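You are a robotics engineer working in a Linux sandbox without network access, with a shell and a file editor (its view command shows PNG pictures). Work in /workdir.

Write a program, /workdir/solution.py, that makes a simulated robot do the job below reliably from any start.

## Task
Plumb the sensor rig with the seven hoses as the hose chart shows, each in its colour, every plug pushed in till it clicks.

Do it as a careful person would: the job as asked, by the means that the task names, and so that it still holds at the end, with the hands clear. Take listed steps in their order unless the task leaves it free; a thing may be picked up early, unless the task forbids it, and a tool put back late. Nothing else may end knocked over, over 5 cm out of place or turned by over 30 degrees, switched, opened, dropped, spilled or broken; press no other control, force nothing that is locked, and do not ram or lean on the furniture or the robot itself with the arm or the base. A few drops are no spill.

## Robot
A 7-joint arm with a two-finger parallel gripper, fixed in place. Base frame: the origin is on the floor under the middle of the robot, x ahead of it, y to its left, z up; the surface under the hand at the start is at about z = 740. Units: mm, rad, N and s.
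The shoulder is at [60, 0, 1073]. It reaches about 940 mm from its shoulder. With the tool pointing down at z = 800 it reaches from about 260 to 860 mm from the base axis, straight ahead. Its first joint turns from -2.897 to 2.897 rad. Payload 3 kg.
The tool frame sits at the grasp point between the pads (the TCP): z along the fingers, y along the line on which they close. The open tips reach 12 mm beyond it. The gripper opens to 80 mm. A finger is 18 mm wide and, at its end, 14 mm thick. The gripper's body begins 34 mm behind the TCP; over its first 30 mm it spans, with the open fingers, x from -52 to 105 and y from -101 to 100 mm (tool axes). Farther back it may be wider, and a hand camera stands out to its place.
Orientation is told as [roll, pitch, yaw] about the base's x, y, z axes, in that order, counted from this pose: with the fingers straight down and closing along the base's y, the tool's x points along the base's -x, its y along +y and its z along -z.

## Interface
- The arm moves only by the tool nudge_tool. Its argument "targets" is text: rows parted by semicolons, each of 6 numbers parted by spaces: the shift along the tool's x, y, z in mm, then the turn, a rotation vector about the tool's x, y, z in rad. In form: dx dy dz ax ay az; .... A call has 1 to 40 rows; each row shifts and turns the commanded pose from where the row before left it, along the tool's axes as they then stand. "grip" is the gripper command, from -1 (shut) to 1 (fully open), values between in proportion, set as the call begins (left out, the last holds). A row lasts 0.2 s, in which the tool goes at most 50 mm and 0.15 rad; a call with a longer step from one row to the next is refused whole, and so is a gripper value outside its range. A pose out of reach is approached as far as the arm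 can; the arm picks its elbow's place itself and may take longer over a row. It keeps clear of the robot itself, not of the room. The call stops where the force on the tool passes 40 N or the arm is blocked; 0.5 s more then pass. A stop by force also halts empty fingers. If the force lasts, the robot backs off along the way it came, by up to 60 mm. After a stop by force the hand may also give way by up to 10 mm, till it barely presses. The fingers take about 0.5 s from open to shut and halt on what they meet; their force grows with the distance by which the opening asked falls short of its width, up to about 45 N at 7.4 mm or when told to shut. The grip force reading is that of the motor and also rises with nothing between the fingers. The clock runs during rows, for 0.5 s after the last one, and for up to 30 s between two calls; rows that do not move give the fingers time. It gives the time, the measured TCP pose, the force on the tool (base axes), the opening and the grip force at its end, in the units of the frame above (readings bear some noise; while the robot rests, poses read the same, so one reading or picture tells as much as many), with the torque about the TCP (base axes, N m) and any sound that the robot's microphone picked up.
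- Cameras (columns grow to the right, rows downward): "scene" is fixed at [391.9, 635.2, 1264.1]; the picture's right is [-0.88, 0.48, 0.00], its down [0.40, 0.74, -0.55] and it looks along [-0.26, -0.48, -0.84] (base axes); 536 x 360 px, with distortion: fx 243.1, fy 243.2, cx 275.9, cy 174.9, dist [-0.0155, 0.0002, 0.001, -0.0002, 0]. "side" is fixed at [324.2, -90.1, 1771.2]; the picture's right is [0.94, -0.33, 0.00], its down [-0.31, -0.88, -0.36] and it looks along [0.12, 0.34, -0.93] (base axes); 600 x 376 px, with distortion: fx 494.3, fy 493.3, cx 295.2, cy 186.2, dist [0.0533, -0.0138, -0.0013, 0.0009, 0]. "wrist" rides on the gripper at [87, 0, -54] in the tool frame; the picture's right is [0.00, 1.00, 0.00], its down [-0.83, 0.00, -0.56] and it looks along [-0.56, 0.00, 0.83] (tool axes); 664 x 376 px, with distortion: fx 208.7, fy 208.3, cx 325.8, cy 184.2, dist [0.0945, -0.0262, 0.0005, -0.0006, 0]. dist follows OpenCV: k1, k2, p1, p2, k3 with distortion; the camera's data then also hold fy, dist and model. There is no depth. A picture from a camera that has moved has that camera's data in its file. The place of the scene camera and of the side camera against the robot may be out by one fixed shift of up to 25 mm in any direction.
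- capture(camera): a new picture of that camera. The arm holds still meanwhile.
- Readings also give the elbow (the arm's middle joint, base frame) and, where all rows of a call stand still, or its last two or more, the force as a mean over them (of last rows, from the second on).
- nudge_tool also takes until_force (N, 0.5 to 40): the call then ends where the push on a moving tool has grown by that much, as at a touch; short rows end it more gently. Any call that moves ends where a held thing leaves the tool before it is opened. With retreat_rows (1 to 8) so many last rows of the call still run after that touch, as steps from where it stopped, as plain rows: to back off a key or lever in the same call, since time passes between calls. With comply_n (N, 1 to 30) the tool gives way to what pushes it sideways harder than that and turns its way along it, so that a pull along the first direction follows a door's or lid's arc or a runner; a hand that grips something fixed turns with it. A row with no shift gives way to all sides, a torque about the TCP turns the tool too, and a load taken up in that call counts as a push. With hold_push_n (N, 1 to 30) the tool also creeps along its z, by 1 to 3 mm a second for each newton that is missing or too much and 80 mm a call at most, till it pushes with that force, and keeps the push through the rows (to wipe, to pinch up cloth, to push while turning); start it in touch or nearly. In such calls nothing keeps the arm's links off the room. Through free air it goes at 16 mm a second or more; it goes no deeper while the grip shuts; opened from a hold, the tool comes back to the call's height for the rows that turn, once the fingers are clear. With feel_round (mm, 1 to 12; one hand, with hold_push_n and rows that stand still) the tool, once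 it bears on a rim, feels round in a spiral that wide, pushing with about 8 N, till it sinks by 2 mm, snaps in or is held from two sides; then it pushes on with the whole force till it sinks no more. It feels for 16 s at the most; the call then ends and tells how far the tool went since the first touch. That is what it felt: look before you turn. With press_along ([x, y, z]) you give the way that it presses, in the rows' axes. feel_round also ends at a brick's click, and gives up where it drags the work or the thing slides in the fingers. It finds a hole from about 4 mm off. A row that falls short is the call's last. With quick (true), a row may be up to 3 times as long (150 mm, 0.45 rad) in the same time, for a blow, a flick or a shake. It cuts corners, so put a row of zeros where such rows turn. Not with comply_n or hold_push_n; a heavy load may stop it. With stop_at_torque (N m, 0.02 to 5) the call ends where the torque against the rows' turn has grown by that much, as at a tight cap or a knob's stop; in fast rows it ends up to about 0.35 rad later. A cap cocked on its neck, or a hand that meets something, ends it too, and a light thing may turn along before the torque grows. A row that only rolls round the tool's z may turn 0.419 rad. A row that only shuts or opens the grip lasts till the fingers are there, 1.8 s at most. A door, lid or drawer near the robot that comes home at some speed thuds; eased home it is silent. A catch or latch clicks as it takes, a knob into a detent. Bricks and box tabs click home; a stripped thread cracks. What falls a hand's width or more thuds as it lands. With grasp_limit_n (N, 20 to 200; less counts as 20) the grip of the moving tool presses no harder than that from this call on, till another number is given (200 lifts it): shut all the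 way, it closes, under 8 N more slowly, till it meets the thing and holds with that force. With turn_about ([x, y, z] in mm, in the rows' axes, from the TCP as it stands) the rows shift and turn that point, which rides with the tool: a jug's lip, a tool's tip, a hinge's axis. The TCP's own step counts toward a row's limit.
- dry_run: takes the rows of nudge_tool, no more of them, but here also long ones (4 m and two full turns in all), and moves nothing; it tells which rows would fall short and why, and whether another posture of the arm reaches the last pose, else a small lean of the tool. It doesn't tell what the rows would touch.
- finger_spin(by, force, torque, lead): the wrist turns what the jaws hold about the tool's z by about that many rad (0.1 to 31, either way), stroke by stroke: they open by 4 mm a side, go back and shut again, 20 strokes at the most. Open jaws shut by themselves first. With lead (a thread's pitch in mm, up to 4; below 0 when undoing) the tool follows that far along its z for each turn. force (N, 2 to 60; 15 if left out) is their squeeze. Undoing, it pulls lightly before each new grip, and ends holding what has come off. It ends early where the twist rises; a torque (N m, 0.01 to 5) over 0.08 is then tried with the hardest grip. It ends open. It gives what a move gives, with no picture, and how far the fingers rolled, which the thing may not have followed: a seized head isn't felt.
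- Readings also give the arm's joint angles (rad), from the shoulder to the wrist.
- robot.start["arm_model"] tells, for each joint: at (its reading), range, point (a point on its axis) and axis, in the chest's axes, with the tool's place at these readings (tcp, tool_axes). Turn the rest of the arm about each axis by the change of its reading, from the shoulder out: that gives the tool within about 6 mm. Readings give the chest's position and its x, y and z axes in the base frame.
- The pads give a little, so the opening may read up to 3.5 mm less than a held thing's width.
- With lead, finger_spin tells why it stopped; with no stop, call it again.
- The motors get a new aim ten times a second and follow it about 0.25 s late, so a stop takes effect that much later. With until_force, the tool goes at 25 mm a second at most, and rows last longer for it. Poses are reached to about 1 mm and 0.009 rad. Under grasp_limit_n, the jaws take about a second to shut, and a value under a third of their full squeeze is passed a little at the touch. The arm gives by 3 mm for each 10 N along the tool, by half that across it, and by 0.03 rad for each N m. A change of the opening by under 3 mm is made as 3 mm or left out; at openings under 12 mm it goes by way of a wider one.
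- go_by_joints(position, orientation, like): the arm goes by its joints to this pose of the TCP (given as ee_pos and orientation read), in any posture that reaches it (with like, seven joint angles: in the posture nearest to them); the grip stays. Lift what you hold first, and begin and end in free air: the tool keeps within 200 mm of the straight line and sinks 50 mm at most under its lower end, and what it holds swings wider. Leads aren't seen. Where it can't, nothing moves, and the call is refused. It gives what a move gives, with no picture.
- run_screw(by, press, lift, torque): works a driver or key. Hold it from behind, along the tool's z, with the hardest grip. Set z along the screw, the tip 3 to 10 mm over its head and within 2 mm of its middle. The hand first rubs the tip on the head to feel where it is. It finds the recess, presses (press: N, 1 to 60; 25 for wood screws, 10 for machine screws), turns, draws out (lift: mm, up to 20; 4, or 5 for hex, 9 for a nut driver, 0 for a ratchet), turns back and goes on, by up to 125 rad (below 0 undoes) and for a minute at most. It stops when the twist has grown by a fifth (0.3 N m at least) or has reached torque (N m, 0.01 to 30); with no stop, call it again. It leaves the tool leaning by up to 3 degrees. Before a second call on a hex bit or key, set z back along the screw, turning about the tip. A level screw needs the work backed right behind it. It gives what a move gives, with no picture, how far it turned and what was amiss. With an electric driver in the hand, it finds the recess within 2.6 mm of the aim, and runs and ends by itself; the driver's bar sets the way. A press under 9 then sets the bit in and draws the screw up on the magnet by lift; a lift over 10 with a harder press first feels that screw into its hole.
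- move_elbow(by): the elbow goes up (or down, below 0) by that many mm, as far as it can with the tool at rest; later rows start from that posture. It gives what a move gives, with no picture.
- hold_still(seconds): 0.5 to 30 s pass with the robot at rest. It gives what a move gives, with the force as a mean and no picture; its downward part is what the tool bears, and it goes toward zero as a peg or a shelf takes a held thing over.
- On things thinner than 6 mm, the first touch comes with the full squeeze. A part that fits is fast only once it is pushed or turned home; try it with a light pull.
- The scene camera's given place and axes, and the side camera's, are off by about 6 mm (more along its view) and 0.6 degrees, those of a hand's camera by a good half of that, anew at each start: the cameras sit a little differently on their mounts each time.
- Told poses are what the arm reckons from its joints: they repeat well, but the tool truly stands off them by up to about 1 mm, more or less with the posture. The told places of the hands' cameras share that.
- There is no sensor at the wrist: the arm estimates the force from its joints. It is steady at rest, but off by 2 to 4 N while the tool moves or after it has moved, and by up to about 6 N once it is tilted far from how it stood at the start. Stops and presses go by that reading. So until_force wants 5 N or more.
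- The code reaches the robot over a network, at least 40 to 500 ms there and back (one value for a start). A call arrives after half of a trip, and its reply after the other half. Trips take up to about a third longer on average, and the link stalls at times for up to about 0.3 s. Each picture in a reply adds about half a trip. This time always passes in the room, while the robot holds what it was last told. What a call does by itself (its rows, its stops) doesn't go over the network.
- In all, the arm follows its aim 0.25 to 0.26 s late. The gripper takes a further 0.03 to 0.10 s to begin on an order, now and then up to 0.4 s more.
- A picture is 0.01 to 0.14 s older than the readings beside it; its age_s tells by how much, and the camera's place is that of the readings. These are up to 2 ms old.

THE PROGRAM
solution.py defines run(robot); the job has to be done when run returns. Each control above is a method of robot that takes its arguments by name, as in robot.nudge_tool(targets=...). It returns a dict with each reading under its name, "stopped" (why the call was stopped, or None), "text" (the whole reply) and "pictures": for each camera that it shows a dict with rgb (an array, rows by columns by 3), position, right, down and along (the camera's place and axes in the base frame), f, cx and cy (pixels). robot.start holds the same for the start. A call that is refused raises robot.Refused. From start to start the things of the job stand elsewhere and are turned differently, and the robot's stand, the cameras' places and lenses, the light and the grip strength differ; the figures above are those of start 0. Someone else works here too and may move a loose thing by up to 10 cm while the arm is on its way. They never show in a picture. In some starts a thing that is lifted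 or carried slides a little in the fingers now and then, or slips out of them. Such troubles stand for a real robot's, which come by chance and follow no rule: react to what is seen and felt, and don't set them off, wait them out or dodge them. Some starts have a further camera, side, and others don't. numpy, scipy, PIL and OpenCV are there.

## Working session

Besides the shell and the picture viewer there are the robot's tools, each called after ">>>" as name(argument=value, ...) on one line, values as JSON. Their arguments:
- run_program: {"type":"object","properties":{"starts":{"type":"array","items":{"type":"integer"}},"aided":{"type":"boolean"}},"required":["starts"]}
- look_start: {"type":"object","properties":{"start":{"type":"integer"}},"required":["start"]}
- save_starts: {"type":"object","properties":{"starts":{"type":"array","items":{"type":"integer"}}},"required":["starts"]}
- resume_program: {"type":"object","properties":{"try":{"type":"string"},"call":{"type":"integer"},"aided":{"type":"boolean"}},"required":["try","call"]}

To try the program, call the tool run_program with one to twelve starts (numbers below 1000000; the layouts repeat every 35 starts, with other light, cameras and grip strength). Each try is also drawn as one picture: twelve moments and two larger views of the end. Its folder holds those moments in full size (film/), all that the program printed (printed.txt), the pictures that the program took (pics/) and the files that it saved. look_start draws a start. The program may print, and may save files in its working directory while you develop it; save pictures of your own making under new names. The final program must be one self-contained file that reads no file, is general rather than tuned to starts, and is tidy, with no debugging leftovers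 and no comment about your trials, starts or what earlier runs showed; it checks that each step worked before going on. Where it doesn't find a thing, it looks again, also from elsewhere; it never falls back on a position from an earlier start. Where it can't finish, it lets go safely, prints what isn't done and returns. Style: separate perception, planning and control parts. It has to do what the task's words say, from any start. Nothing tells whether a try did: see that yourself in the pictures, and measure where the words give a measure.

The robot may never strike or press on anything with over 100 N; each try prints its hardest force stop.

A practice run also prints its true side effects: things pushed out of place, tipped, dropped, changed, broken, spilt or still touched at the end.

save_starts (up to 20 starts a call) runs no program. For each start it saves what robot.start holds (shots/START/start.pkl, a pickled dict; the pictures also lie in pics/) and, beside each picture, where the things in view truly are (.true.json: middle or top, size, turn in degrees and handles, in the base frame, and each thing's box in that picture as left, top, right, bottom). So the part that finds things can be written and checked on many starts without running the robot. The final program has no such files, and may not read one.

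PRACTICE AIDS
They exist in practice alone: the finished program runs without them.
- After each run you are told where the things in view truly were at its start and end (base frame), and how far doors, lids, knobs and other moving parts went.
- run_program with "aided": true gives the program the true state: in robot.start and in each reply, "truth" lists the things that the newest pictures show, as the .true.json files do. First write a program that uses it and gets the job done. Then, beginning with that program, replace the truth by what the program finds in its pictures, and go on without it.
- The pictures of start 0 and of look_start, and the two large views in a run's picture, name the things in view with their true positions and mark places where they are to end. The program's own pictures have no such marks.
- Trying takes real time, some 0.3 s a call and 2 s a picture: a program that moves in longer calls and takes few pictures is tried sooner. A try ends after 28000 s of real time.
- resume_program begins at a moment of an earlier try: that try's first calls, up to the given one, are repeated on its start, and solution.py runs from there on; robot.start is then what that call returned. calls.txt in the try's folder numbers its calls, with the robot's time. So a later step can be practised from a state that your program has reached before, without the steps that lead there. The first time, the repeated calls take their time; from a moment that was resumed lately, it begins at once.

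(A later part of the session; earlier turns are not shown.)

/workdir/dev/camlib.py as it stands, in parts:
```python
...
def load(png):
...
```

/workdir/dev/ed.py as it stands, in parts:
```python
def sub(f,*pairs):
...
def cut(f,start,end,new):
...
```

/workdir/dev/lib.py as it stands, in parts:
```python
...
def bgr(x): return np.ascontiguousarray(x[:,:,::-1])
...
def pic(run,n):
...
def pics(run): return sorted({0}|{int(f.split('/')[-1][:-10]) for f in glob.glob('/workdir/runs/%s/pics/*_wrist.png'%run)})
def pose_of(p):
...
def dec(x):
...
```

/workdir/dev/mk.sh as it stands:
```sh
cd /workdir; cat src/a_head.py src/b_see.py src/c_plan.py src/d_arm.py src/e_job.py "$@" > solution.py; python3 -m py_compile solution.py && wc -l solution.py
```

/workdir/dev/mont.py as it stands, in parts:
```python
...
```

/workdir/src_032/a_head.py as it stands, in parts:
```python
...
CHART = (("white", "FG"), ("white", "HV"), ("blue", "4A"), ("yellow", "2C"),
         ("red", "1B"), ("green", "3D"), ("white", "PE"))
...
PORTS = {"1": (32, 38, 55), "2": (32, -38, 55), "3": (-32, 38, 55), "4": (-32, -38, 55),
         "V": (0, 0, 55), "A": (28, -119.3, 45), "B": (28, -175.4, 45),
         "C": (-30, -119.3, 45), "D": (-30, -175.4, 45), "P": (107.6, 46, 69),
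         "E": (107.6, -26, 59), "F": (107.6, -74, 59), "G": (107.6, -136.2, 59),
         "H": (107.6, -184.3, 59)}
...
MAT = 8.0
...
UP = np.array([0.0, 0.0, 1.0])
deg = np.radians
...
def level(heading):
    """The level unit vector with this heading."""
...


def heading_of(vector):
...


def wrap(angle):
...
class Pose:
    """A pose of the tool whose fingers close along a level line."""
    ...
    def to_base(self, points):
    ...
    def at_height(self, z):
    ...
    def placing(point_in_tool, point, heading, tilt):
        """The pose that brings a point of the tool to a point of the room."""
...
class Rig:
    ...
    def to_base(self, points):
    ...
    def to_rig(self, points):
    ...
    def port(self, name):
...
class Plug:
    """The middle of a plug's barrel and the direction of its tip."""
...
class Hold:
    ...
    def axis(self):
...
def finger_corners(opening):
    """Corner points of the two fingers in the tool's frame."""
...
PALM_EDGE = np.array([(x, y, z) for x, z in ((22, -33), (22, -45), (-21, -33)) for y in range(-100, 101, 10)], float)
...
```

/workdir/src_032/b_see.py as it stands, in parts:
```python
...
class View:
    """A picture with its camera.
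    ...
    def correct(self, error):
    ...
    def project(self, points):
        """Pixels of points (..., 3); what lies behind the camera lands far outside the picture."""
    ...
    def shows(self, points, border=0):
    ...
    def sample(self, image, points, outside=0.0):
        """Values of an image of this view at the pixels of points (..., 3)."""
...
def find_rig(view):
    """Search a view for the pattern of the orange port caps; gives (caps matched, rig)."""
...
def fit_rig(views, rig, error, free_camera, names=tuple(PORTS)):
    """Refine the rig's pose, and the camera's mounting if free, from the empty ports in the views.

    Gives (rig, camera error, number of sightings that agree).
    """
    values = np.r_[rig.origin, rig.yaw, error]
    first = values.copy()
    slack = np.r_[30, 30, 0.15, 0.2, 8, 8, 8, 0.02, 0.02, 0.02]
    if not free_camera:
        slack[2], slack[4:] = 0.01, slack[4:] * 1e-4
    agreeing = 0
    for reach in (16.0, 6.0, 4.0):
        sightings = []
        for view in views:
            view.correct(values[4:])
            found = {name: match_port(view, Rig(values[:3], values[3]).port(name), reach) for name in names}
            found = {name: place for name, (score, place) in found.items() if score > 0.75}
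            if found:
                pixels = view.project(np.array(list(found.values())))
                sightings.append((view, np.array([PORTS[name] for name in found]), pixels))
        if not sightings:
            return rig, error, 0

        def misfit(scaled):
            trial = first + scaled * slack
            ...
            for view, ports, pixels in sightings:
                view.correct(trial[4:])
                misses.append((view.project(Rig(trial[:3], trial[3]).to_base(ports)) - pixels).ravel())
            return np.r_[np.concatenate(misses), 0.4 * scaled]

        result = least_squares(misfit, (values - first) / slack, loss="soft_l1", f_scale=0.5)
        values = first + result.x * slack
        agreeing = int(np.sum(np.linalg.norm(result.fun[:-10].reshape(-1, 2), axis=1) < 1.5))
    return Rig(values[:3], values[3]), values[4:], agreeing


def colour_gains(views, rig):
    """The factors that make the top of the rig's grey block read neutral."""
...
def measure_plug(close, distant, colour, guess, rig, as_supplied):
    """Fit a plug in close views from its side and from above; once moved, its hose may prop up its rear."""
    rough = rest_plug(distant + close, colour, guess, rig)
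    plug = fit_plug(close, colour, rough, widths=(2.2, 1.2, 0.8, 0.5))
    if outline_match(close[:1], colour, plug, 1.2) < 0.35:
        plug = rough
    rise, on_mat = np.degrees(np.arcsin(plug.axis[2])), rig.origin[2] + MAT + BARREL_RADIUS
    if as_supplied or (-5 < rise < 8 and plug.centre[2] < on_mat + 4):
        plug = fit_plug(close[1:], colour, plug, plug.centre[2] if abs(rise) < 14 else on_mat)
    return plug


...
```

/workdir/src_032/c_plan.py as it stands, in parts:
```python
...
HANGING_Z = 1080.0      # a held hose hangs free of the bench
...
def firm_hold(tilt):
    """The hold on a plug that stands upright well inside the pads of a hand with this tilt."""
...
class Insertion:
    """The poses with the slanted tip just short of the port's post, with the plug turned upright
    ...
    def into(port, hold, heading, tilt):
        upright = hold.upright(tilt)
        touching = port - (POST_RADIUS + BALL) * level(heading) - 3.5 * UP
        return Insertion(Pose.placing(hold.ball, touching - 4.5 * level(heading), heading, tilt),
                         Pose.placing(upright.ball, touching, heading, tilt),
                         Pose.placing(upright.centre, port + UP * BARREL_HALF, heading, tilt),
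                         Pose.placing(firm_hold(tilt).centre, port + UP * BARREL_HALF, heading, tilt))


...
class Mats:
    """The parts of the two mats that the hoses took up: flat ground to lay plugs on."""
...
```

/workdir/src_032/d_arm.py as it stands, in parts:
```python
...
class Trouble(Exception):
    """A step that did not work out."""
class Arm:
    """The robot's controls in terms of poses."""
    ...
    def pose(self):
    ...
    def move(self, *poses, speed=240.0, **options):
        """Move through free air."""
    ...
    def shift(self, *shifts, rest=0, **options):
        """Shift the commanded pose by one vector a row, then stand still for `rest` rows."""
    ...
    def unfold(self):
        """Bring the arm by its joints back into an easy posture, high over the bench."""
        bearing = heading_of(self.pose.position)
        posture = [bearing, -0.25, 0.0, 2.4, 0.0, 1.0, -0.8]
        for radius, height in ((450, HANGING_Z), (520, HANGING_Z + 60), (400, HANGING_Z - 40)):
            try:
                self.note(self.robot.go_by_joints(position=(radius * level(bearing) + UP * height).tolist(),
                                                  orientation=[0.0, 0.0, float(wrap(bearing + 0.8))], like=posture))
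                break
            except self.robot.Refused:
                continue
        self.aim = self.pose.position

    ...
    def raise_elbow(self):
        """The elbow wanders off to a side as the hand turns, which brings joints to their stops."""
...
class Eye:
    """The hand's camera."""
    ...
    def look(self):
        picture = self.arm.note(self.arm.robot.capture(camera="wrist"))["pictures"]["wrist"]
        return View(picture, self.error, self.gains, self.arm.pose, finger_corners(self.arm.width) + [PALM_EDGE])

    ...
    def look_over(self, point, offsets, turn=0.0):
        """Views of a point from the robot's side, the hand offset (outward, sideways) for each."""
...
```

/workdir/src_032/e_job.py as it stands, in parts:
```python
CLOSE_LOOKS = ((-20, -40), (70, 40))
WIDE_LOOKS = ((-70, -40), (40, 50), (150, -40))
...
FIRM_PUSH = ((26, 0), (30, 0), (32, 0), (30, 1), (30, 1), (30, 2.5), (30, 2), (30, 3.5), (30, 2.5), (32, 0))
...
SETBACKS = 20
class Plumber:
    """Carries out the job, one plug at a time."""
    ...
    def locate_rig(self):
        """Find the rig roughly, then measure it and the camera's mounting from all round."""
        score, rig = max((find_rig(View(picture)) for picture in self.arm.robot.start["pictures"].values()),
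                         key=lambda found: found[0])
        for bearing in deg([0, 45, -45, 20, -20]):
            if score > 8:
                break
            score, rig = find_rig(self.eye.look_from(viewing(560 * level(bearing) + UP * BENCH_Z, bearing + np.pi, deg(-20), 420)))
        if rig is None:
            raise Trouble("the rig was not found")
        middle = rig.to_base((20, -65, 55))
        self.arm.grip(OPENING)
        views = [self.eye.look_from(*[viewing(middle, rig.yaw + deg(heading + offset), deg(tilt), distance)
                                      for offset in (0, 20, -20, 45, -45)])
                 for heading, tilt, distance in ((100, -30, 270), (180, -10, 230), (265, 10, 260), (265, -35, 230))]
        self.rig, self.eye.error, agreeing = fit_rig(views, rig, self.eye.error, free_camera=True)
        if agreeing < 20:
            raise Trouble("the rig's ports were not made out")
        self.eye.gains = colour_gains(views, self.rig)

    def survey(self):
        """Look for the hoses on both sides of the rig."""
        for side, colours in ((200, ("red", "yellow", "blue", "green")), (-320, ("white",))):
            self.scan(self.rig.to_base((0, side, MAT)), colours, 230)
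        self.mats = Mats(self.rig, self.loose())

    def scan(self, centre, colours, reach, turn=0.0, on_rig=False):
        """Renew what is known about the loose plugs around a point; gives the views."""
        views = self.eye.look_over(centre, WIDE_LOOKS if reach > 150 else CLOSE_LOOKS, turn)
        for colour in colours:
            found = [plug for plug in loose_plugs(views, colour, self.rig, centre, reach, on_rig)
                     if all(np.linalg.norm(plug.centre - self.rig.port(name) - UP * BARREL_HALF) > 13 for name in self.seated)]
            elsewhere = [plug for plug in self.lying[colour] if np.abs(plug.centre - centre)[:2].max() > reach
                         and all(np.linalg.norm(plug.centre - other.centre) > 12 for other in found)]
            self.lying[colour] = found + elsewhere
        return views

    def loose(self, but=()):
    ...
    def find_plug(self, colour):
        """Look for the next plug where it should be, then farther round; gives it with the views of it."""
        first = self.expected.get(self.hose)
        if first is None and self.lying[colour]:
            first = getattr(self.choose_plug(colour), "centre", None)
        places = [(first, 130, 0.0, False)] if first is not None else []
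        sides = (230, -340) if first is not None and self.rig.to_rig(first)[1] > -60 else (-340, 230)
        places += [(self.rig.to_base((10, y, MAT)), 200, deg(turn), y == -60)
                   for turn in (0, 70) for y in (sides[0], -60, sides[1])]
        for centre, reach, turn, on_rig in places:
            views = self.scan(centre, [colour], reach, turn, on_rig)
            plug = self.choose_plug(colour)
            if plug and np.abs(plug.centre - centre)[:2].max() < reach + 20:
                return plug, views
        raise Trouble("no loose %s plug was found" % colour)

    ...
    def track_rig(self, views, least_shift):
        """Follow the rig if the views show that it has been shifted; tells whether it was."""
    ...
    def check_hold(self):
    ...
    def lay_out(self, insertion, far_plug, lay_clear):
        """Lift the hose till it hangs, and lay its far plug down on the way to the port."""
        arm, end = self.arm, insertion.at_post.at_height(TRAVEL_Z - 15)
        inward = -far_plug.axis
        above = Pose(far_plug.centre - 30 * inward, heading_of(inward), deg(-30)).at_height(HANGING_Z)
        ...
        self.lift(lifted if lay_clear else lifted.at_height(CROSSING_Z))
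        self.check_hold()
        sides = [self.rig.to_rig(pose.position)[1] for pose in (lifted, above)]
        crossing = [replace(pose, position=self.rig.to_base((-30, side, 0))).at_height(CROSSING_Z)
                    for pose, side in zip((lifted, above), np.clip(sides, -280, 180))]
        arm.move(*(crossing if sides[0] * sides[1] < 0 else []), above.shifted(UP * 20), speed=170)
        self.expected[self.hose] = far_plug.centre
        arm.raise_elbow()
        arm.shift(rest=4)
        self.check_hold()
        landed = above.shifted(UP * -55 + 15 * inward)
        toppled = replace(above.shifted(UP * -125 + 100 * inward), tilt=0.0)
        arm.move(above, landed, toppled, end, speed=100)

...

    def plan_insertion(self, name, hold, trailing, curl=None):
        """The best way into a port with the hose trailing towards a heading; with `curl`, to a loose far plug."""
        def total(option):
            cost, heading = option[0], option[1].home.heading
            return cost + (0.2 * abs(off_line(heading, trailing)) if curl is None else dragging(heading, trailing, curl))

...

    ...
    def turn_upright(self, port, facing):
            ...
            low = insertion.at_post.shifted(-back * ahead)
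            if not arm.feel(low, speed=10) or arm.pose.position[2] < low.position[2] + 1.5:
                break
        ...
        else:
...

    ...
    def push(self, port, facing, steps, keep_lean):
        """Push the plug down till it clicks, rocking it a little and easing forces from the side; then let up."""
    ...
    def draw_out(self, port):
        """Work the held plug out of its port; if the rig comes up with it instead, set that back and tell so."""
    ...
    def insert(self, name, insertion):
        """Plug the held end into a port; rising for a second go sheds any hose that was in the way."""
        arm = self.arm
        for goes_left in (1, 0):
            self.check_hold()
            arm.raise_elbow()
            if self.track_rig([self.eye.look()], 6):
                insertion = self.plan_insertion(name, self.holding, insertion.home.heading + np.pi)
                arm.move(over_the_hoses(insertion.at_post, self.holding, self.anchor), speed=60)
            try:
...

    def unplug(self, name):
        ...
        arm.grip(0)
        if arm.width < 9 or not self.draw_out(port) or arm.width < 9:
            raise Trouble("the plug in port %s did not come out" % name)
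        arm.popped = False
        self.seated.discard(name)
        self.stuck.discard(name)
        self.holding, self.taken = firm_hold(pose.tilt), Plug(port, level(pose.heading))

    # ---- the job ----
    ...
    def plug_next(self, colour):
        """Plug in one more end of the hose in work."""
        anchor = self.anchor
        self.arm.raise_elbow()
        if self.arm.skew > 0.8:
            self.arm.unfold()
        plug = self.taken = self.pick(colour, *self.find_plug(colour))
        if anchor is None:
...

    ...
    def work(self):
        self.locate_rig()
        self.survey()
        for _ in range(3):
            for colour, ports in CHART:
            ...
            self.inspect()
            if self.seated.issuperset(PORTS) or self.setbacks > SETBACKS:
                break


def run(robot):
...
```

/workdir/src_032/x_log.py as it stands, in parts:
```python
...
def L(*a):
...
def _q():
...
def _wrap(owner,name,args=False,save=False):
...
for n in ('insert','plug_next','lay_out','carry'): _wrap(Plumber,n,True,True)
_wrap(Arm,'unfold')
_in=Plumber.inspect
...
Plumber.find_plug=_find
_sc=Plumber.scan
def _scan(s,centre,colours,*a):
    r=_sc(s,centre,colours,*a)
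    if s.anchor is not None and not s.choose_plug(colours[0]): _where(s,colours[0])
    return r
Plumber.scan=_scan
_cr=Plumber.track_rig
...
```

View /workdir/view/a.png

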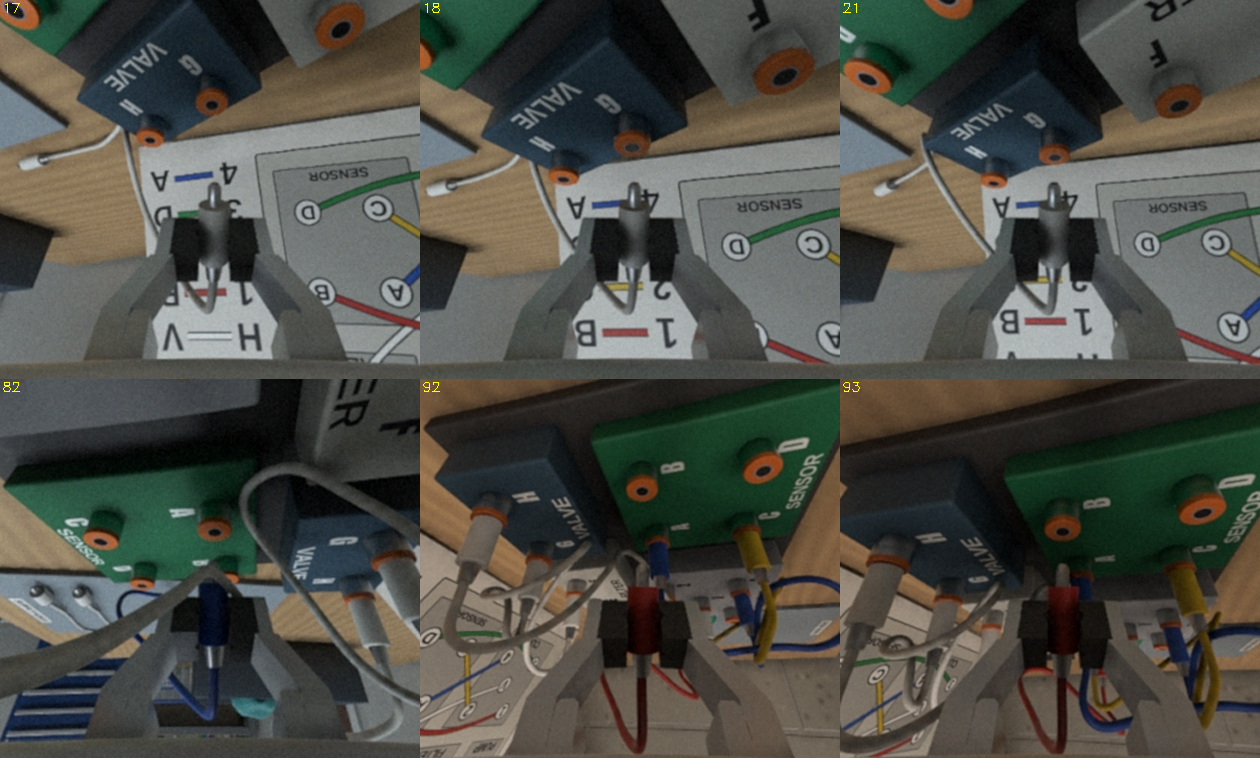

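```bash
cd /workdir; grep -c "pop" runs/032_*/log.txt | tr '\n' ' '; echo; grep -h "pop\|thud" runs/032_*/log.txt | cut -c1-160; for s in 35 37 69; do echo $s; grep -E ">> insert|push True" runs/032_start$s/log.txt | sed 's/  */ /g; s/\[ /[/g; s/Ins.*//; s/ball \[[^]]*\]//; s/hand \[[^]]*\]//; s/F \[[^]]*\]//' | cut -c1-130 | paste - - | head -14; done
```

```text
runs/032_start35/log.txt:0 runs/032_start36/log.txt:0 runs/032_start37/log.txt:0 runs/032_start38/log.txt:0 runs/032_start39/log.txt:0 runs/032_start40/log.txt:0 runs/032_start41/log.txt:0 runs/032_start63/log.txt:0 runs/032_start65/log.txt:0 runs/032_start66/log.txt:0 runs/032_start69/log.txt:0 runs/032_start88/log.txt:0 
35
 110.0 >> insert [G 	 145.8 push True  true [1.6 2.8 12. ]  tilt 1  6@30 10@28 15@27 19@27 22@27 21@26 3@24
 194.5 >> insert [F 	 245.2 push True  true [-0.4 2.4 11. ]  tilt 5  11@24 17@24 21@23 26@22 24@20 5@20
 311.4 >> insert [H 	 365.2 push True  true [1.7 1.8 11. ]  tilt 3  8@24 15@24 20@24 25@23 30@23 26@22 21@19 8@19
 416.4 >> insert [V 	 453.3 push True  true [-0.7 1. 12. ]  tilt 2  10@27 18@26 19@24 24@24 22@24 21@23 -2@22
 525.7 >> insert [A 	 560.2 push True   8@27 15@27 20@26 16@23 2@23
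 669.8 >> insert [4 	 704.6 push True   11@25 17@24 16@21 20@19 1@19
 779.6 >> insert [C 	 813.9 push True  true [0.4 1.6 12. ]  tilt 1  10@26 16@25 20@24 17@21 1@21
 867.3 >> insert [2 	 906.0 push True  true [-0.7 1.3 11. ]  tilt 3  11@28 17@27 20@26 23@26 23@26 18@23 -0@23
 973.3 >> insert [1 	1021.6 push True  true [1.3 -1. 10. ]  tilt 2  13@24 20@24 25@23 -1@23
1074.6 >> insert [B 	1112.6 push True  true [0.7 -2.2 12. ]  tilt 1  10@27 15@26 22@25 22@25 22@25 23@23 -2@22
1179.3 >> insert [3 	1217.2 push True  true [0.9 -1.5 12. ]  tilt 3  10@26 17@25 22@24 22@24 20@22 21@21 -2@21
1272.6 >> insert [D 	1307.8 push True   10@25 16@24 21@23 16@20 -3@20
1382.2 >> insert [P 	1440.2 push True  true [-0.1 -1.8 11. ]  tilt 4  12@24 20@24 26@24 29@24 26@24 29@23 31@22 29@22 22@20 28@18 1@18
1489.4 >> insert [E 	1523.0 push True  true [2. -0.2 12. ]  tilt 1  10@27 14@26 19@25 17@23 3@23
37
 91.9 >> insert [G 	 119.0 push True  true [0.7 1.1 12. ]  tilt 2  8@30 13@28 18@27 19@26 19@24 5@24
 164.0 >> insert [F 	 192.5 push True  true [0.3 0.9 12. ]  tilt 3  8@27 15@25 17@25 22@24 22@24 20@22 2@21
 249.8 >> insert [H 	 286.9 push True  true [-0.1 0.4 11. ]  tilt 3  10@24 15@24 22@24 22@20 7@20
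 332.0 >> insert [V 	 359.4 push True  true [-0.1 0.4 10. ]  tilt 1  10@28 16@26 20@25 18@23 20@22 -1@22
 418.3 >> insert [A 	 448.7 push True   9@28 13@27 18@25 22@24 21@22 2@22
 496.8 >> insert [4 	 524.9 push True   10@25 18@25 21@24 17@21 20@20 -2@19
 585.4 >> insert [C 	 611.6 push True  true [0.7 0.4 10. ]  tilt 1  10@27 16@26 20@25 18@23 19@21 -1@21
 653.7 >> insert [2 	 680.2 push True  true [0.2 0.6 12. ]  tilt 0  8@27 14@26 17@22 -1@22
 736.9 >> insert [1 	 764.5 push True  true [0.3 0.5 10. ]  tilt 1  9@27 16@26 18@25 23@25 20@23 19@22 -1@21
 806.9 >> insert [B 	 834.6 push True  true [-0.2 -0.4 11. ]  tilt 1  8@26 14@25 21@24 16@21 2@21
 889.4 >> insert [3 	 915.5 push True   10@26 18@25 15@21 -4@22
 960.5 >> insert [D 	 987.0 push True   10@27 16@25 18@24 16@20 0@21
1050.9 >> insert [P 	1077.5 push True  true [0.2 0. 11. ]  tilt 3  9@26 14@26 19@24 21@22 19@22 2@22
1117.4 >> insert [E 	1144.3 push True  true [0.6 -0.1 11. ]  tilt 2  9@26 14@25 19@24 16@22 20@21 4@20
69
 93.3 >> insert [G 	 230.1 >> insert [G 
 259.4 push True  true [0.7 -0.1 10.1]  tilt 1  10@26 15@25 19@24 17@22 19@20 5@20	 302.6 >> insert [F 
 343.1 push True  true [-0.9 0.3 11.1]  tilt 3  12@24 16@23 21@23 23@20 5@20	 399.1 >> insert [H 
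 438.6 push True  true [-1. -1.3 11.1]  tilt 3  10@24 16@24 21@23 7@23	 549.5 >> insert [H 
 580.3 push True  true [-0.5 -1.5 11.1]  tilt 3  10@27 14@26 17@25 20@24 21@23 19@21 7@21	 622.8 >> insert [V 
 651.1 push True  true [-0.8 0.3 11.1]  tilt 0  9@28 16@26 19@24 18@22 0@22	 714.1 >> insert [A 
 783.5 push True   14@24 22@24 28@24 30@24 23@21 1@21	 832.4 >> insert [4 
 871.8 push True   16@24 20@23 24@20 2@20	 935.7 >> insert [C 
 990.0 push True  true [-0.7 -0.5 10.1]  tilt 0  15@24 20@24 27@23 28@23 27@23 30@22 28@22 26@20 3@20	1038.1 >> insert [2 
1068.8 push True  true [0.8 -0.4 11.1]  tilt 3  13@29 14@25 20@25 17@21 -2@21	1137.7 >> insert [1 
1168.2 push True  true [0.3 -0.5 12.1]  tilt 0  11@30 17@28 22@27 22@27 17@25 -1@24	1215.4 >> insert [B 
1245.4 push True  true [-0.7 1.1 11.1]  tilt 1  11@25 16@24 20@23 16@20 4@20	1306.7 >> insert [3 
1336.8 push True   16@27 19@26 21@25 18@23 19@22 -4@22	1390.6 >> insert [D 
1420.5 push True   9@26 14@25 21@24 21@24 17@21 3@21	1488.5 >> insert [P 
```

```bash
cd /workdir; cat > /tmp/m1.py <<'E'
exec(open('/workdir/dev/lib.py').read())
from multiprocessing import Pool
def one(run):
    f=sorted(glob.glob('runs/%s/state_*plug_next.pkl'%run))[0]; st=dec(pickle.load(open(f,'rb'))); rig0=st['st']['rig']; P=pics(run)
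    rig,e,n=fit_rig([View(pic(run,n)) for n in P[1:11]],rig0,np.zeros(6),True); out=[]
    for f in sorted(glob.glob('runs/%s/measure_*.pkl'%run)):
        k,nd,colour,c,a,o,yaw,e0,g,t=pickle.load(open(f,'rb'))
        if not t or t['centre'][2]>775: continue
        row=[]
        for err in (e0,e):
            V=[]
            for j in range(k-1-nd,k+1):
                p=pic(run,P[j]); V.append(View(p,err,g,pose_of(p),finger_corners(27)+[PALM_EDGE]))
            r=measure_plug(V[-2:],V[:-2],colour,Plug(c,a),rig,False); d=np.array(t['centre'])-r.centre; h=heading_of(r.axis)
            row+=[d@level(h),d@level(h+np.pi/2),d[2],np.degrees(np.arcsin(r.axis[2]))]
        out.append((run,k,colour,abs(90-t['tilt']),*row))
    return out
R=sum(Pool(8).map(one,[r[5:] for r in sorted(glob.glob('runs/032_*'))]),[])
pickle.dump(R,open('/tmp/m1.pkl','wb'))
A=np.array([r[3:] for r in R]); print(len(A))
for o in (1,5): print('mean',A[:,o:o+3].mean(0),'sd',A[:,o:o+3].std(0),'rise err rms %.1f'%np.sqrt(np.mean((abs(A[:,o+3])-A[:,0])**2)))
for r in R:
    if abs(abs(r[7])-r[3])>5 or abs(abs(r[11])-r[3])>5: print(r[0][9:],r[1],r[2],r[3],np.array(r[4:8]),np.array(r[8:]))
E
nproc; time python3 /tmp/m1.py; ls shots | tr '\n' ' '
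```

```text
2
142
mean [ 1.3 -0.  -0.8] sd [1.  1.  1.4] rise err rms 5.7
mean [ 1.1  0.2 -0.6] sd [0.9 0.9 0.7] rise err rms 4.0
35 14 white 0 [-0.4  1.7 -2.3 -5.9] [-0.1  2.  -1.4 -5.5]
35 78 yellow 10 [  2.5  -1.6  -1.5 -14.6] [ 1.8 -1.3 -1.5  0. ]
35 94 red 0 [ 0.9  2.1 -1.   0. ] [0.8 1.8 0.5 9.3]
36 132 white 9 [ 0.4 -2.3 -1.2  0. ] [-0.  -2.3 -0.6  0. ]
37 30 white 0 [ 1.4  0.9 -0.7 -6.7] [2.1 0.7 0.2 0. ]
38 14 white 0 [ 0.3  0.4 -3.7  0. ] [ 0.6  0.8 -1.5 16.9]
38 123 white 6 [ 1.4  1.  -0.6 -7. ] [ 0.7  0.7 -0.5  0. ]
39 14 white 0 [ 1.6  1.2 -2.9 16.2] [ 1.9  1.2 -1.7 17.4]
39 30 white 0 [  1.2   1.4  -0.5 -15.7] [ 1.8  1.3 -0.8  0. ]
39 79 yellow 9 [ 1.6 -1.4 -1.8  0. ] [ 1.7 -1.3 -0.6  0. ]
39 131 white 11 [ 1.3  0.6 -1.4  0. ] [ 1.4  0.8 -0.4  0. ]
63 14 white 0 [-0.7 -0.4 -4.   0. ] [-1.1 -0.1 -1.7 17. ]
63 30 white 0 [  0.    0.1  -1.9 -11.7] [0.7 0.1 0.1 0. ]
65 14 white 0 [ 1.6 -0.4 -2.9  0. ] [ 2.1 -0.1 -1.1 12.9]
65 31 white 0 [ 1.4 -1.  -1.8  0. ] [ 1.8 -0.5  0.  -5.7]
66 72 yellow 7 [ 3.1  0.7 -0.9 -8.9] [ 1.8  0.8 -0.8  0. ]
66 88 red 9 [  0.1  -1.   -2.5 -12.7] [-0.  -0.2 -0.5  0. ]
66 103 red 31 [ -1.   -1.1  -0.9 -35.2] [ -0.9  -0.9   0.1 -36.2]
66 108 red 27 [ -1.2  -0.9  -2.3 -33.5] [ -0.9  -0.9  -1.4 -31.6]
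69 44 white 0 [  1.1  -0.5  -0.1 -11.7] [  0.7  -0.4   0.3 -11.4]
69 155 white 7 [ 0.4  1.1 -1.6  0. ] [ 0.   1.2 -0.6  0. ]
88 14 white 0 [ -0.9   0.4  -5.1 -14.3] [ 1.6  1.2 -0.5  0. ]
88 22 white 0 [ 2.1 -1.3  1.3 20.5] [ 1.7 -0.9 -0.5  0. ]
88 29 white 4 [ 2.4 -1.4  0.9 13.7] [ 2.  -1.1 -1.2  0. ]
88 36 white 3 [ 2.2 -1.3  1.2 12.2] [ 1.4 -0.7 -1.7  0. ]
88 46 white 5 [ 2.3 -0.9  0.3 15.7] [ 2.1 -0.4 -1.6  0. ]
88 53 white 5 [ 2.4 -1.5 -0.3 16.8] [ 1.9 -1.  -1.9  0. ]
88 60 white 5 [ 1.6 -1.3  0.8 14.4] [ 1.2 -0.7 -1.4  0. ]
88 79 white 0 [0.9 0.7 1.8 8.3] [ 0.7  0.9 -0.6  0. ]
88 87 white 0 [ 2.8 -1.2  1.3 17.4] [ 2.7 -0.5 -1.   0. ]
88 94 white 0 [ 2.3 -1.5  1.6 17.3] [ 1.8 -1.1 -1.   0. ]
88 101 white 0 [ 2.4 -1.7  2.4 13.3] [ 1.8 -1.5 -0.4  0. ]
88 111 white 0 [ 2.6 -1.2  2.5 14.7] [ 2.1 -0.8 -0.7  0. ]
88 118 white 1 [ 2.5 -1.1  1.8 11.2] [ 2.1 -0.6 -1.4  0. ]
88 128 white 5 [ 2.3 -1.1  0.5 18.7] [ 1.7 -0.7 -0.8  0. ]
88 135 white 6 [ 1.7 -1.8  0.7 14.9] [ 1.6 -1.2 -1.5  0. ]
88 174 yellow 16 [ 4.  -1.3  1.8 -5.4] [  2.5  -1.   -1.2 -15.4]
88 228 white 0 [ 0.4 -0.6  2.8 11. ] [ 0.2 -0.1 -0.2  0. ]
88 247 white 5 [ 2.8 -1.7  1.1 16. ] [ 2.1 -1.6 -1.1  0. ]
88 254 white 5 [ 2.7 -1.2  1.7 10.9] [ 1.9 -0.9 -1.7  0. ]
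88 261 white 5 [ 1.6 -0.8  0.9 15.8] [ 1.2 -0.5 -1.3  0. ]
88 277 white 0 [ 2.6 -0.6  2.4 11.4] [ 2.4 -0.2 -0.5  0. ]
0 1 10 11 12 13 14 15 16 17 18 19 2 20 21 22 23 24 25 26 27 28 29 3 30 31 32 33 34 35 36 37 38 39 4 40 41 5 6 63 65 66 69 7 8 88 9 
real	1m15.983s
user	2m13.576s
sys	0m4.585s
```

```bash
cd /workdir; cat > /tmp/ch.py <<'E'
exec(open('/workdir/dev/lib.py').read())
from multiprocessing import Pool
def one(s):
    st=pickle.load(open('shots/%d/start.pkl'%s,'rb')); V={k:View(p) for k,p in st['pictures'].items()}
    sc,rig=max((find_rig(v) for v in V.values()),key=lambda f:f[0])
    y,z=np.meshgrid(np.linspace(220,-330,250),np.linspace(310,0,140)); G=rig.to_base(np.stack([160+.36*z,y,z],-1))
    def q(v):
        p=v.project(G); ok=v.shows(G); area=abs(np.cross(p[1:,:-1]-p[:-1,:-1],p[:-1,1:]-p[:-1,:-1]))[ok[1:,1:]&ok[:-1,:-1]&ok[1:,:-1]&ok[:-1,1:]]
        return np.minimum(area,.6).sum()
    v=max(V.values(),key=q); im=bgr(v.sample(v.rgb,G)); cv2.putText(im,str(s),(2,12),0,.45,(0,0,255)); return im
T=Pool(2).map(one,range(35)); cv2.imwrite('view/a.png',np.vstack([np.hstack(T[i:i+5]) for i in range(0,35,5)]))
E
python3 /tmp/ch.py 2>&1 | tail -1
```

```text
  p=v.project(G); ok=v.shows(G); area=abs(np.cross(p[1:,:-1]-p[:-1,:-1],p[:-1,1:]-p[:-1,:-1]))[ok[1:,1:]&ok[:-1,:-1]&ok[1:,:-1]&ok[:-1,1:]]
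```

View /workdir/view/a.png

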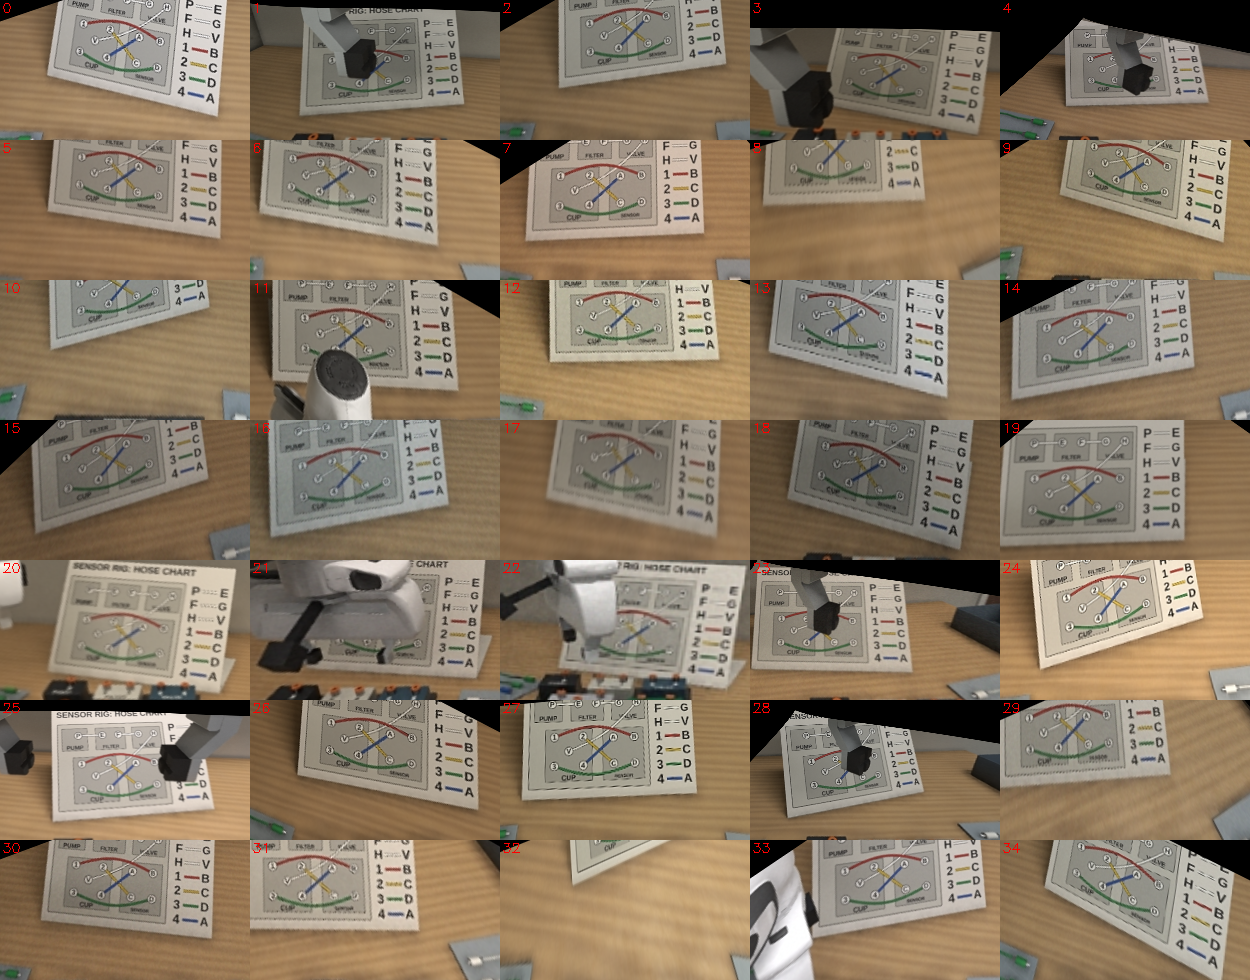

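```bash
cd /workdir; grep -h "TROUBLE" runs/02[5-9]_*/log.txt runs/03*/log.txt | grep -E "plug_next|unplug" | sed 's/.*TROUBLE //; s/ Pose.*//' | cut -c1-70 | sort | uniq -c | sort -rn; grep "rig moved" runs/02[5-9]_*/log.txt runs/03*/log.txt | sed 's/runs.//; s/.log.txt//; s/  */ /g' | awk '{print}' | cut -c1-70 | head -40; grep -h "left the\|slip\|leaves" runs/0[23]*/log.txt | cut -c1-200 | head
```

```text
     44 the plug cannot be reached
     29 the grasp missed the barrel
     17 the plug is no longer where it was
     16 something lies over the plug
      9 no loose green plug was found
      8 no loose red plug was found
      7 the port's hole was not found
      7 the plug in port 3 did not come out
      7 the plug did not click home
      6 no place to look from is in reach
      4 there is no room beside the port
      4 the plug in port H did not come out
      3 stopped in row 8: the force on the tool passed its limit at 40 N (the 
      3 a pose was out of reach
      2 the hose is snagged
      1 the plug has slid in the fingers
      1 stopped in row 6: the force on the tool passed its limit at 40 N (the 
      1 stopped in row 15: the held thing left the tool; the commanded pose is
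      1 stopped in row 10: the held thing left the tool; the commanded pose is
      1 no loose white plug was found
025_start2: 104.5 rig moved [ 0. -3.9 0. ] 0.13
025_start2: 439.7 rig moved [-0.1 3.9 0. ] -0.10
026_start11:1409.4 rig moved [-120.7 100.6 0. ] -44.12
026_start20:1392.4 rig moved [-142.8 95.9 -0. ] -25.27
030_start28:1142.0 rig moved [ 21.2 -28.1 -0. ] 0.54
030_start31: 445.4 rig moved [ -7. -13.3 0. ] -8.40
030_start31: 549.1 rig moved [ 2.2 -1.2 0. ] 0.46
030_start31:1943.8 rig moved [-2.8 -0.9 -0. ] 0.87
030_start34:1720.3 rig moved [-1.7 -1.1 -0. ] -0.88
032_start88: 95.7 rig moved [ 1. -6.7 0. ] 0.34
032_start88: 189.4 rig moved [-0.9 5.8 0. ] -0.65
032_start88: 519.2 rig moved [ 0.1 -5.9 0. ] 0.76
032_start88:1063.7 rig moved [-0.1 5.5 0. ] -0.95
032_start88:1592.1 rig moved [ 4. 5. -0.] 0.53
032_start88:2120.8 rig moved [-3. -4. -0.] 0.00
032_start88:2307.3 rig moved [ 2.2 -2.7 -0. ] 0.00
 431.3      #250 Pose([ -57 -303  353] h103 t-30) F [-0.3, 0.6, 1.5] 0.0 thud stopped in row 15: the held thing left the tool; the commanded pose is now the measured one
 431.3 lay_out TROUBLE stopped in row 15: the held thing left the tool; the commanded pose is now the measured one Pose([ -57 -303  353] h103 t-30)
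 431.3 plug_next TROUBLE stopped in row 15: the held thing left the tool; the commanded pose is now the measured one Pose([ -57 -303  353] h103 t-30)
1360.7      #825 Pose([  6 242 268] h278 t-40) F [0.2, -1.3, -0.2] 0.0 thud stopped in row 8: the held thing left the tool; the commanded pose is now the measured one
1360.7 set_down TROUBLE stopped in row 8: the held thing left the tool; the commanded pose is now the measured one Pose([  6 242 268] h278 t-40)
2179.8      #1297 Pose([ -30 -264  463] h347 t-45) F [-1.3, 1.4, -0.1] 0.0 thud stopped in row 10: the held thing left the tool; the commanded pose is now the measured one
2179.8 lay_out TROUBLE stopped in row 10: the held thing left the tool; the commanded pose is now the measured one Pose([ -30 -264  463] h347 t-45)
2179.8 plug_next TROUBLE stopped in row 10: the held thing left the tool; the commanded pose is now the measured one Pose([ -30 -264  463] h347 t-45)
```

```bash
cd /workdir; cat > /tmp/e1.py <<'E'
exec(open('/workdir/dev/ed.py').read())
sub('b_see.py','''    slack = np.r_[30, 30, 0.15, 0.2, 8, 8, 8, 0.02, 0.02, 0.02]
''','''    slack = np.r_[30, 30, 0.15, 0.2, 1.5, 1.5, 1.5, 0.002, 0.002, 0.002]
''',
'''    return Rig(values[:3], values[3]), values[4:], agreeing
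''','''    for view in views:
        view.correct(values[4:])
    return Rig(values[:3], values[3]), values[4:], agreeing
''',
'(-5 < rise < 8 and','(-5 < rise < 13 and')
sub('c_plan.py','''        return Insertion(Pose.placing(hold.ball, touching - 4.5 * level(heading), heading, tilt),
''','''        against_riding_up = np.interp(hold.lean, deg([30, 45]), [2.5, 0]) * UP
        return Insertion(Pose.placing(hold.ball, touching - against_riding_up - 4.5 * level(heading), heading, tilt),
''')
sub('d_arm.py','''        bearing = heading_of(self.pose.position)
        posture''','''        if self.pose.position[2] < HANGING_Z - 50:
            self.move(self.pose.at_height(HANGING_Z - 40))
        bearing = heading_of(self.pose.position)
        posture''')
sub('e_job.py','''        """Find the rig roughly, then measure it and the camera's mounting from all round."""
''','''        """Find the rig roughly, then measure it from all round; gives the views."""
''',
'''        self.rig, self.eye.error, agreeing = fit_rig(views, rig, self.eye.error, free_camera=True)
        if agreeing < 20:
            raise Trouble("the rig's ports were not made out")
        self.eye.gains = colour_gains(views, self.rig)
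''','''        self.calibrate(views, rig)
        self.eye.gains = colour_gains(views, self.rig)
        return views

    def calibrate(self, views, rig):
        """Measure the rig's pose and the camera's mounting together."""
        self.rig, self.eye.error, agreeing = fit_rig(views, rig, np.zeros(6), free_camera=True)
        if agreeing < 20:
            raise Trouble("the rig's ports were not made out")
''')
cut('e_job.py','    def survey(self):','        for colour in colours:\n            found','''    def survey(self):
        """Find the rig, and the hoses on both of its sides; the far-flung views also sharpen the calibration."""
        round_rig = self.locate_rig()
        left, right = self.rig.to_base([(0, 200, MAT), (0, -320, MAT)])
        over_left, over_right = (self.eye.look_over(centre, WIDE_LOOKS) for centre in (left, right))
        self.calibrate(round_rig + over_left + over_right, self.rig)
        self.spot(over_left, ("red", "yellow", "blue", "green"), left, 230)
        self.spot(over_right, ("white",), right, 230)
        self.mats = Mats(self.rig, self.loose())

    def spot(self, views, colours, centre, reach, on_rig=False):
        """Renew what is known about the loose plugs around a point."""
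''')
sub('e_job.py','''            self.lying[colour] = found + elsewhere
        return views
''','''            self.lying[colour] = found + elsewhere
''',
'''            views = self.scan(centre, [colour], reach, turn, on_rig)
''','''            views = self.eye.look_over(centre, WIDE_LOOKS if reach > 150 else CLOSE_LOOKS, turn)
            self.spot(views, [colour], centre, reach, on_rig)
''',
'''        self.locate_rig()
        self.survey()
''','''        self.survey()
''',
'''        self.arm.raise_elbow()
        if self.arm.skew > 0.8:
            self.arm.unfold()
        plug =''','''        self.arm.unfold()
        plug =''',
'''trailing, curl=None):
        """The best way into a port with the hose trailing towards a heading; with `curl`, to a loose far plug."""
        def total(option):
            cost, heading = option[0], option[1].home.heading
''','''trailing, curl=None, shunned=None):
        """The best way into a port with the hose trailing towards a heading; with `curl`, to a loose far plug."""
        def total(option):
            cost, heading = option[0], option[1].home.heading
            if shunned is not None and abs(wrap(heading - shunned)) < deg(35):
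                cost += 30
''',
'''low.position[2] + 1.5:''','''low.position[2] + 2:''',
'''        """Plug the held end into a port; rising for a second go sheds any hose that was in the way."""
        arm = self.arm
        for goes_left in (1, 0):
            self.check_hold()
            arm.raise_elbow()
            if self.track_rig([self.eye.look()], 6):
                insertion = self.plan_insertion(name, self.holding, insertion.home.heading + np.pi)
''','''        """Plug the held end into a port.

        Rising for a second go sheds any hose that was in the way; a third go comes from another side.
        """
        arm = self.arm
        for goes_left in (2, 1, 0):
            self.check_hold()
            arm.raise_elbow()
            if self.track_rig([self.eye.look()], 6) or not goes_left:
                heading = insertion.home.heading
                insertion = self.plan_insertion(name, self.holding, heading + np.pi, shunned=None if goes_left else heading)
''',
'''        if arm.width < 9 or not self.draw_out(port) or arm.width < 9:
            raise Trouble("the plug in port %s did not come out" % name)
        arm.popped = False
        self.seated.discard(name)
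        self.stuck.discard(name)
        self.holding, self.taken = firm_hold(pose.tilt), Plug(port, level(pose.heading))
''','''        self.check_hold()
        self.holding, self.taken, arm.clicked = firm_hold(pose.tilt), Plug(port, level(pose.heading)), False
        if not self.draw_out(port):
            self.push(port, (pose.heading, pose.tilt), FIRM_PUSH, keep_lean=False)
            self.holding = None
            raise Trouble("the plug in port %s did not come out" % name)
        self.check_hold()
        arm.popped = False
        self.seated.discard(name)
        self.stuck.discard(name)
''')
sub('x_log.py','''_sc=Plumber.scan
def _scan(s,centre,colours,*a):
    r=_sc(s,centre,colours,*a)
''','''_sc=Plumber.spot
def _scan(s,views,colours,*a):
    r=_sc(s,views,colours,*a)
''','Plumber.scan=_scan','Plumber.spot=_scan',"_wrap(Arm,'unfold')","""_uf=Arm.unfold
def _unf(s):
    x=_q(); _uf(s); L('unfold',x,'>',_q(),s.reading['stopped'] or '')
Arm.unfold=_unf""")
E
cat dev/ed.py; python3 /tmp/e1.py && sh dev/mk.sh src/x_log.py && sed -n '/def survey/,/def loose/p' src/e_job.py
```

```text
def sub(f,*pairs):
    f='/workdir/src/'+f; s=open(f).read()
    for a,b in zip(pairs[::2],pairs[1::2]):
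        assert a in s,(f,a)
        s=s.replace(a,b)
    open(f,'w').write(s)
def cut(f,start,end,new):
    f='/workdir/src/'+f; s=open(f).read(); a=s.index(start); b=s.index(end,a) if end else len(s)
    open(f,'w').write(s[:a]+new+s[b:])
1848 solution.py
    def survey(self):
        """Find the rig, and the hoses on both of its sides; the far-flung views also sharpen the calibration."""
        round_rig = self.locate_rig()
        left, right = self.rig.to_base([(0, 200, MAT), (0, -320, MAT)])
        over_left, over_right = (self.eye.look_over(centre, WIDE_LOOKS) for centre in (left, right))
        self.calibrate(round_rig + over_left + over_right, self.rig)
        self.spot(over_left, ("red", "yellow", "blue", "green"), left, 230)
        self.spot(over_right, ("white",), right, 230)
        self.mats = Mats(self.rig, self.loose())

    def spot(self, views, colours, centre, reach, on_rig=False):
        """Renew what is known about the loose plugs around a point."""
        for colour in colours:
            found = [plug for plug in loose_plugs(views, colour, self.rig, centre, reach, on_rig)
                     if all(np.linalg.norm(plug.centre - self.rig.port(name) - UP * BARREL_HALF) > 13 for name in self.seated)]
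            elsewhere = [plug for plug in self.lying[colour] if np.abs(plug.centre - centre)[:2].max() > reach
                         and all(np.linalg.norm(plug.centre - other.centre) > 12 for other in found)]
            self.lying[colour] = found + elsewhere

    def loose(self, but=()):
```

```bash
cd /workdir; cat > /tmp/e2.py <<'E'
exec(open('/workdir/dev/ed.py').read())
sub('d_arm.py','''        if self.pose.position[2] < HANGING_Z - 50:
            self.move(self.pose.at_height(HANGING_Z - 40))
''','''        self.shift(*[UP * np.clip(HANGING_Z - 40 - self.pose.position[2], 0, 160) / 4] * 4)
''')
sub('e_job.py','''            if self.seated.issuperset(PORTS) or self.setbacks > SETBACKS:
                break
''','''            if self.seated.issuperset(PORTS) or self.setbacks > SETBACKS:
                break
        self.arm.unfold()
''')
E
python3 /tmp/e2.py && sh dev/mk.sh src/x_log.py; cat > /tmp/t20.py <<'E'
exec(open('/workdir/dev/lib.py').read())
for run in ('032_start88','032_start69'):
    P=pics(run); V=[View(pic(run,n),pose=pose_of(pic(run,n)),covers=finger_corners(27)+[PALM_EDGE]) for n in P[1:11]]
    p=object.__new__(Plumber); p.eye=Eye(None); p.seated=set(); p.lying={c:[] for c,_ in CHART}
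    rig=max((find_rig(v) for v in V[:2]),key=lambda f:f[0])[1]
    def loc():
        p.calibrate(V[:4],rig); p.eye.gains=colour_gains(V[:4],p.rig)
        for v in V: v.gains=p.eye.gains
        return V[:4]
    p.locate_rig=loc; it=iter([V[4:7],V[7:10]]); p.eye.look_over=lambda *a:next(it)
    p.survey(); print(p.rig,p.eye.error,{c:[p.rig.to_rig(x.centre).round().tolist() for x in v] for c,v in p.lying.items()})
E
python3 /tmp/t20.py; rm -rf src_033; cp -r src src_033
```

```text
1848 solution.py
Rig(origin=array([463.7, 297.9, 739.9]), yaw=np.float64(0.8626274348469718)) [ 1.6 -0.  -2.9  0.   0.   0. ] {'white': [[69.0, -309.0, 14.0], [31.0, -306.0, 14.0], [-21.0, -301.0, 14.0], [-149.0, -291.0, 14.0], [-59.0, -298.0, 14.0], [-111.0, -294.0, 14.0]], 'blue': [[-7.0, 189.0, 14.0], [30.0, 184.0, 14.0]], 'yellow': [[-150.0, 209.0, 14.0], [-112.0, 204.0, 14.0]], 'red': [[-79.0, 199.0, 14.0], [-41.0, 194.0, 14.0]], 'green': [[64.0, 179.0, 14.0], [102.0, 174.0, 14.0]]}
Rig(origin=array([514.9, 201.9, 739.9]), yaw=np.float64(1.0177032976166651)) [-0.3  2.1 -2.5 -0.  -0.  -0. ] {'white': [[44.0, -307.0, 14.0], [7.0, -296.0, 14.0], [-44.0, -282.0, 14.0], [-167.0, -249.0, 14.0], [-80.0, -272.0, 14.0], [-131.0, -259.0, 14.0]], 'blue': [[79.0, 207.0, 14.0], [116.0, 195.0, 14.0]], 'yellow': [[-21.0, 240.0, 14.0], [-57.0, 252.0, 14.0]], 'red': [[11.0, 229.0, 14.0], [47.0, 217.0, 14.0]], 'green': [[148.0, 184.0, 14.0], [184.0, 172.0, 14.0]]}
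```

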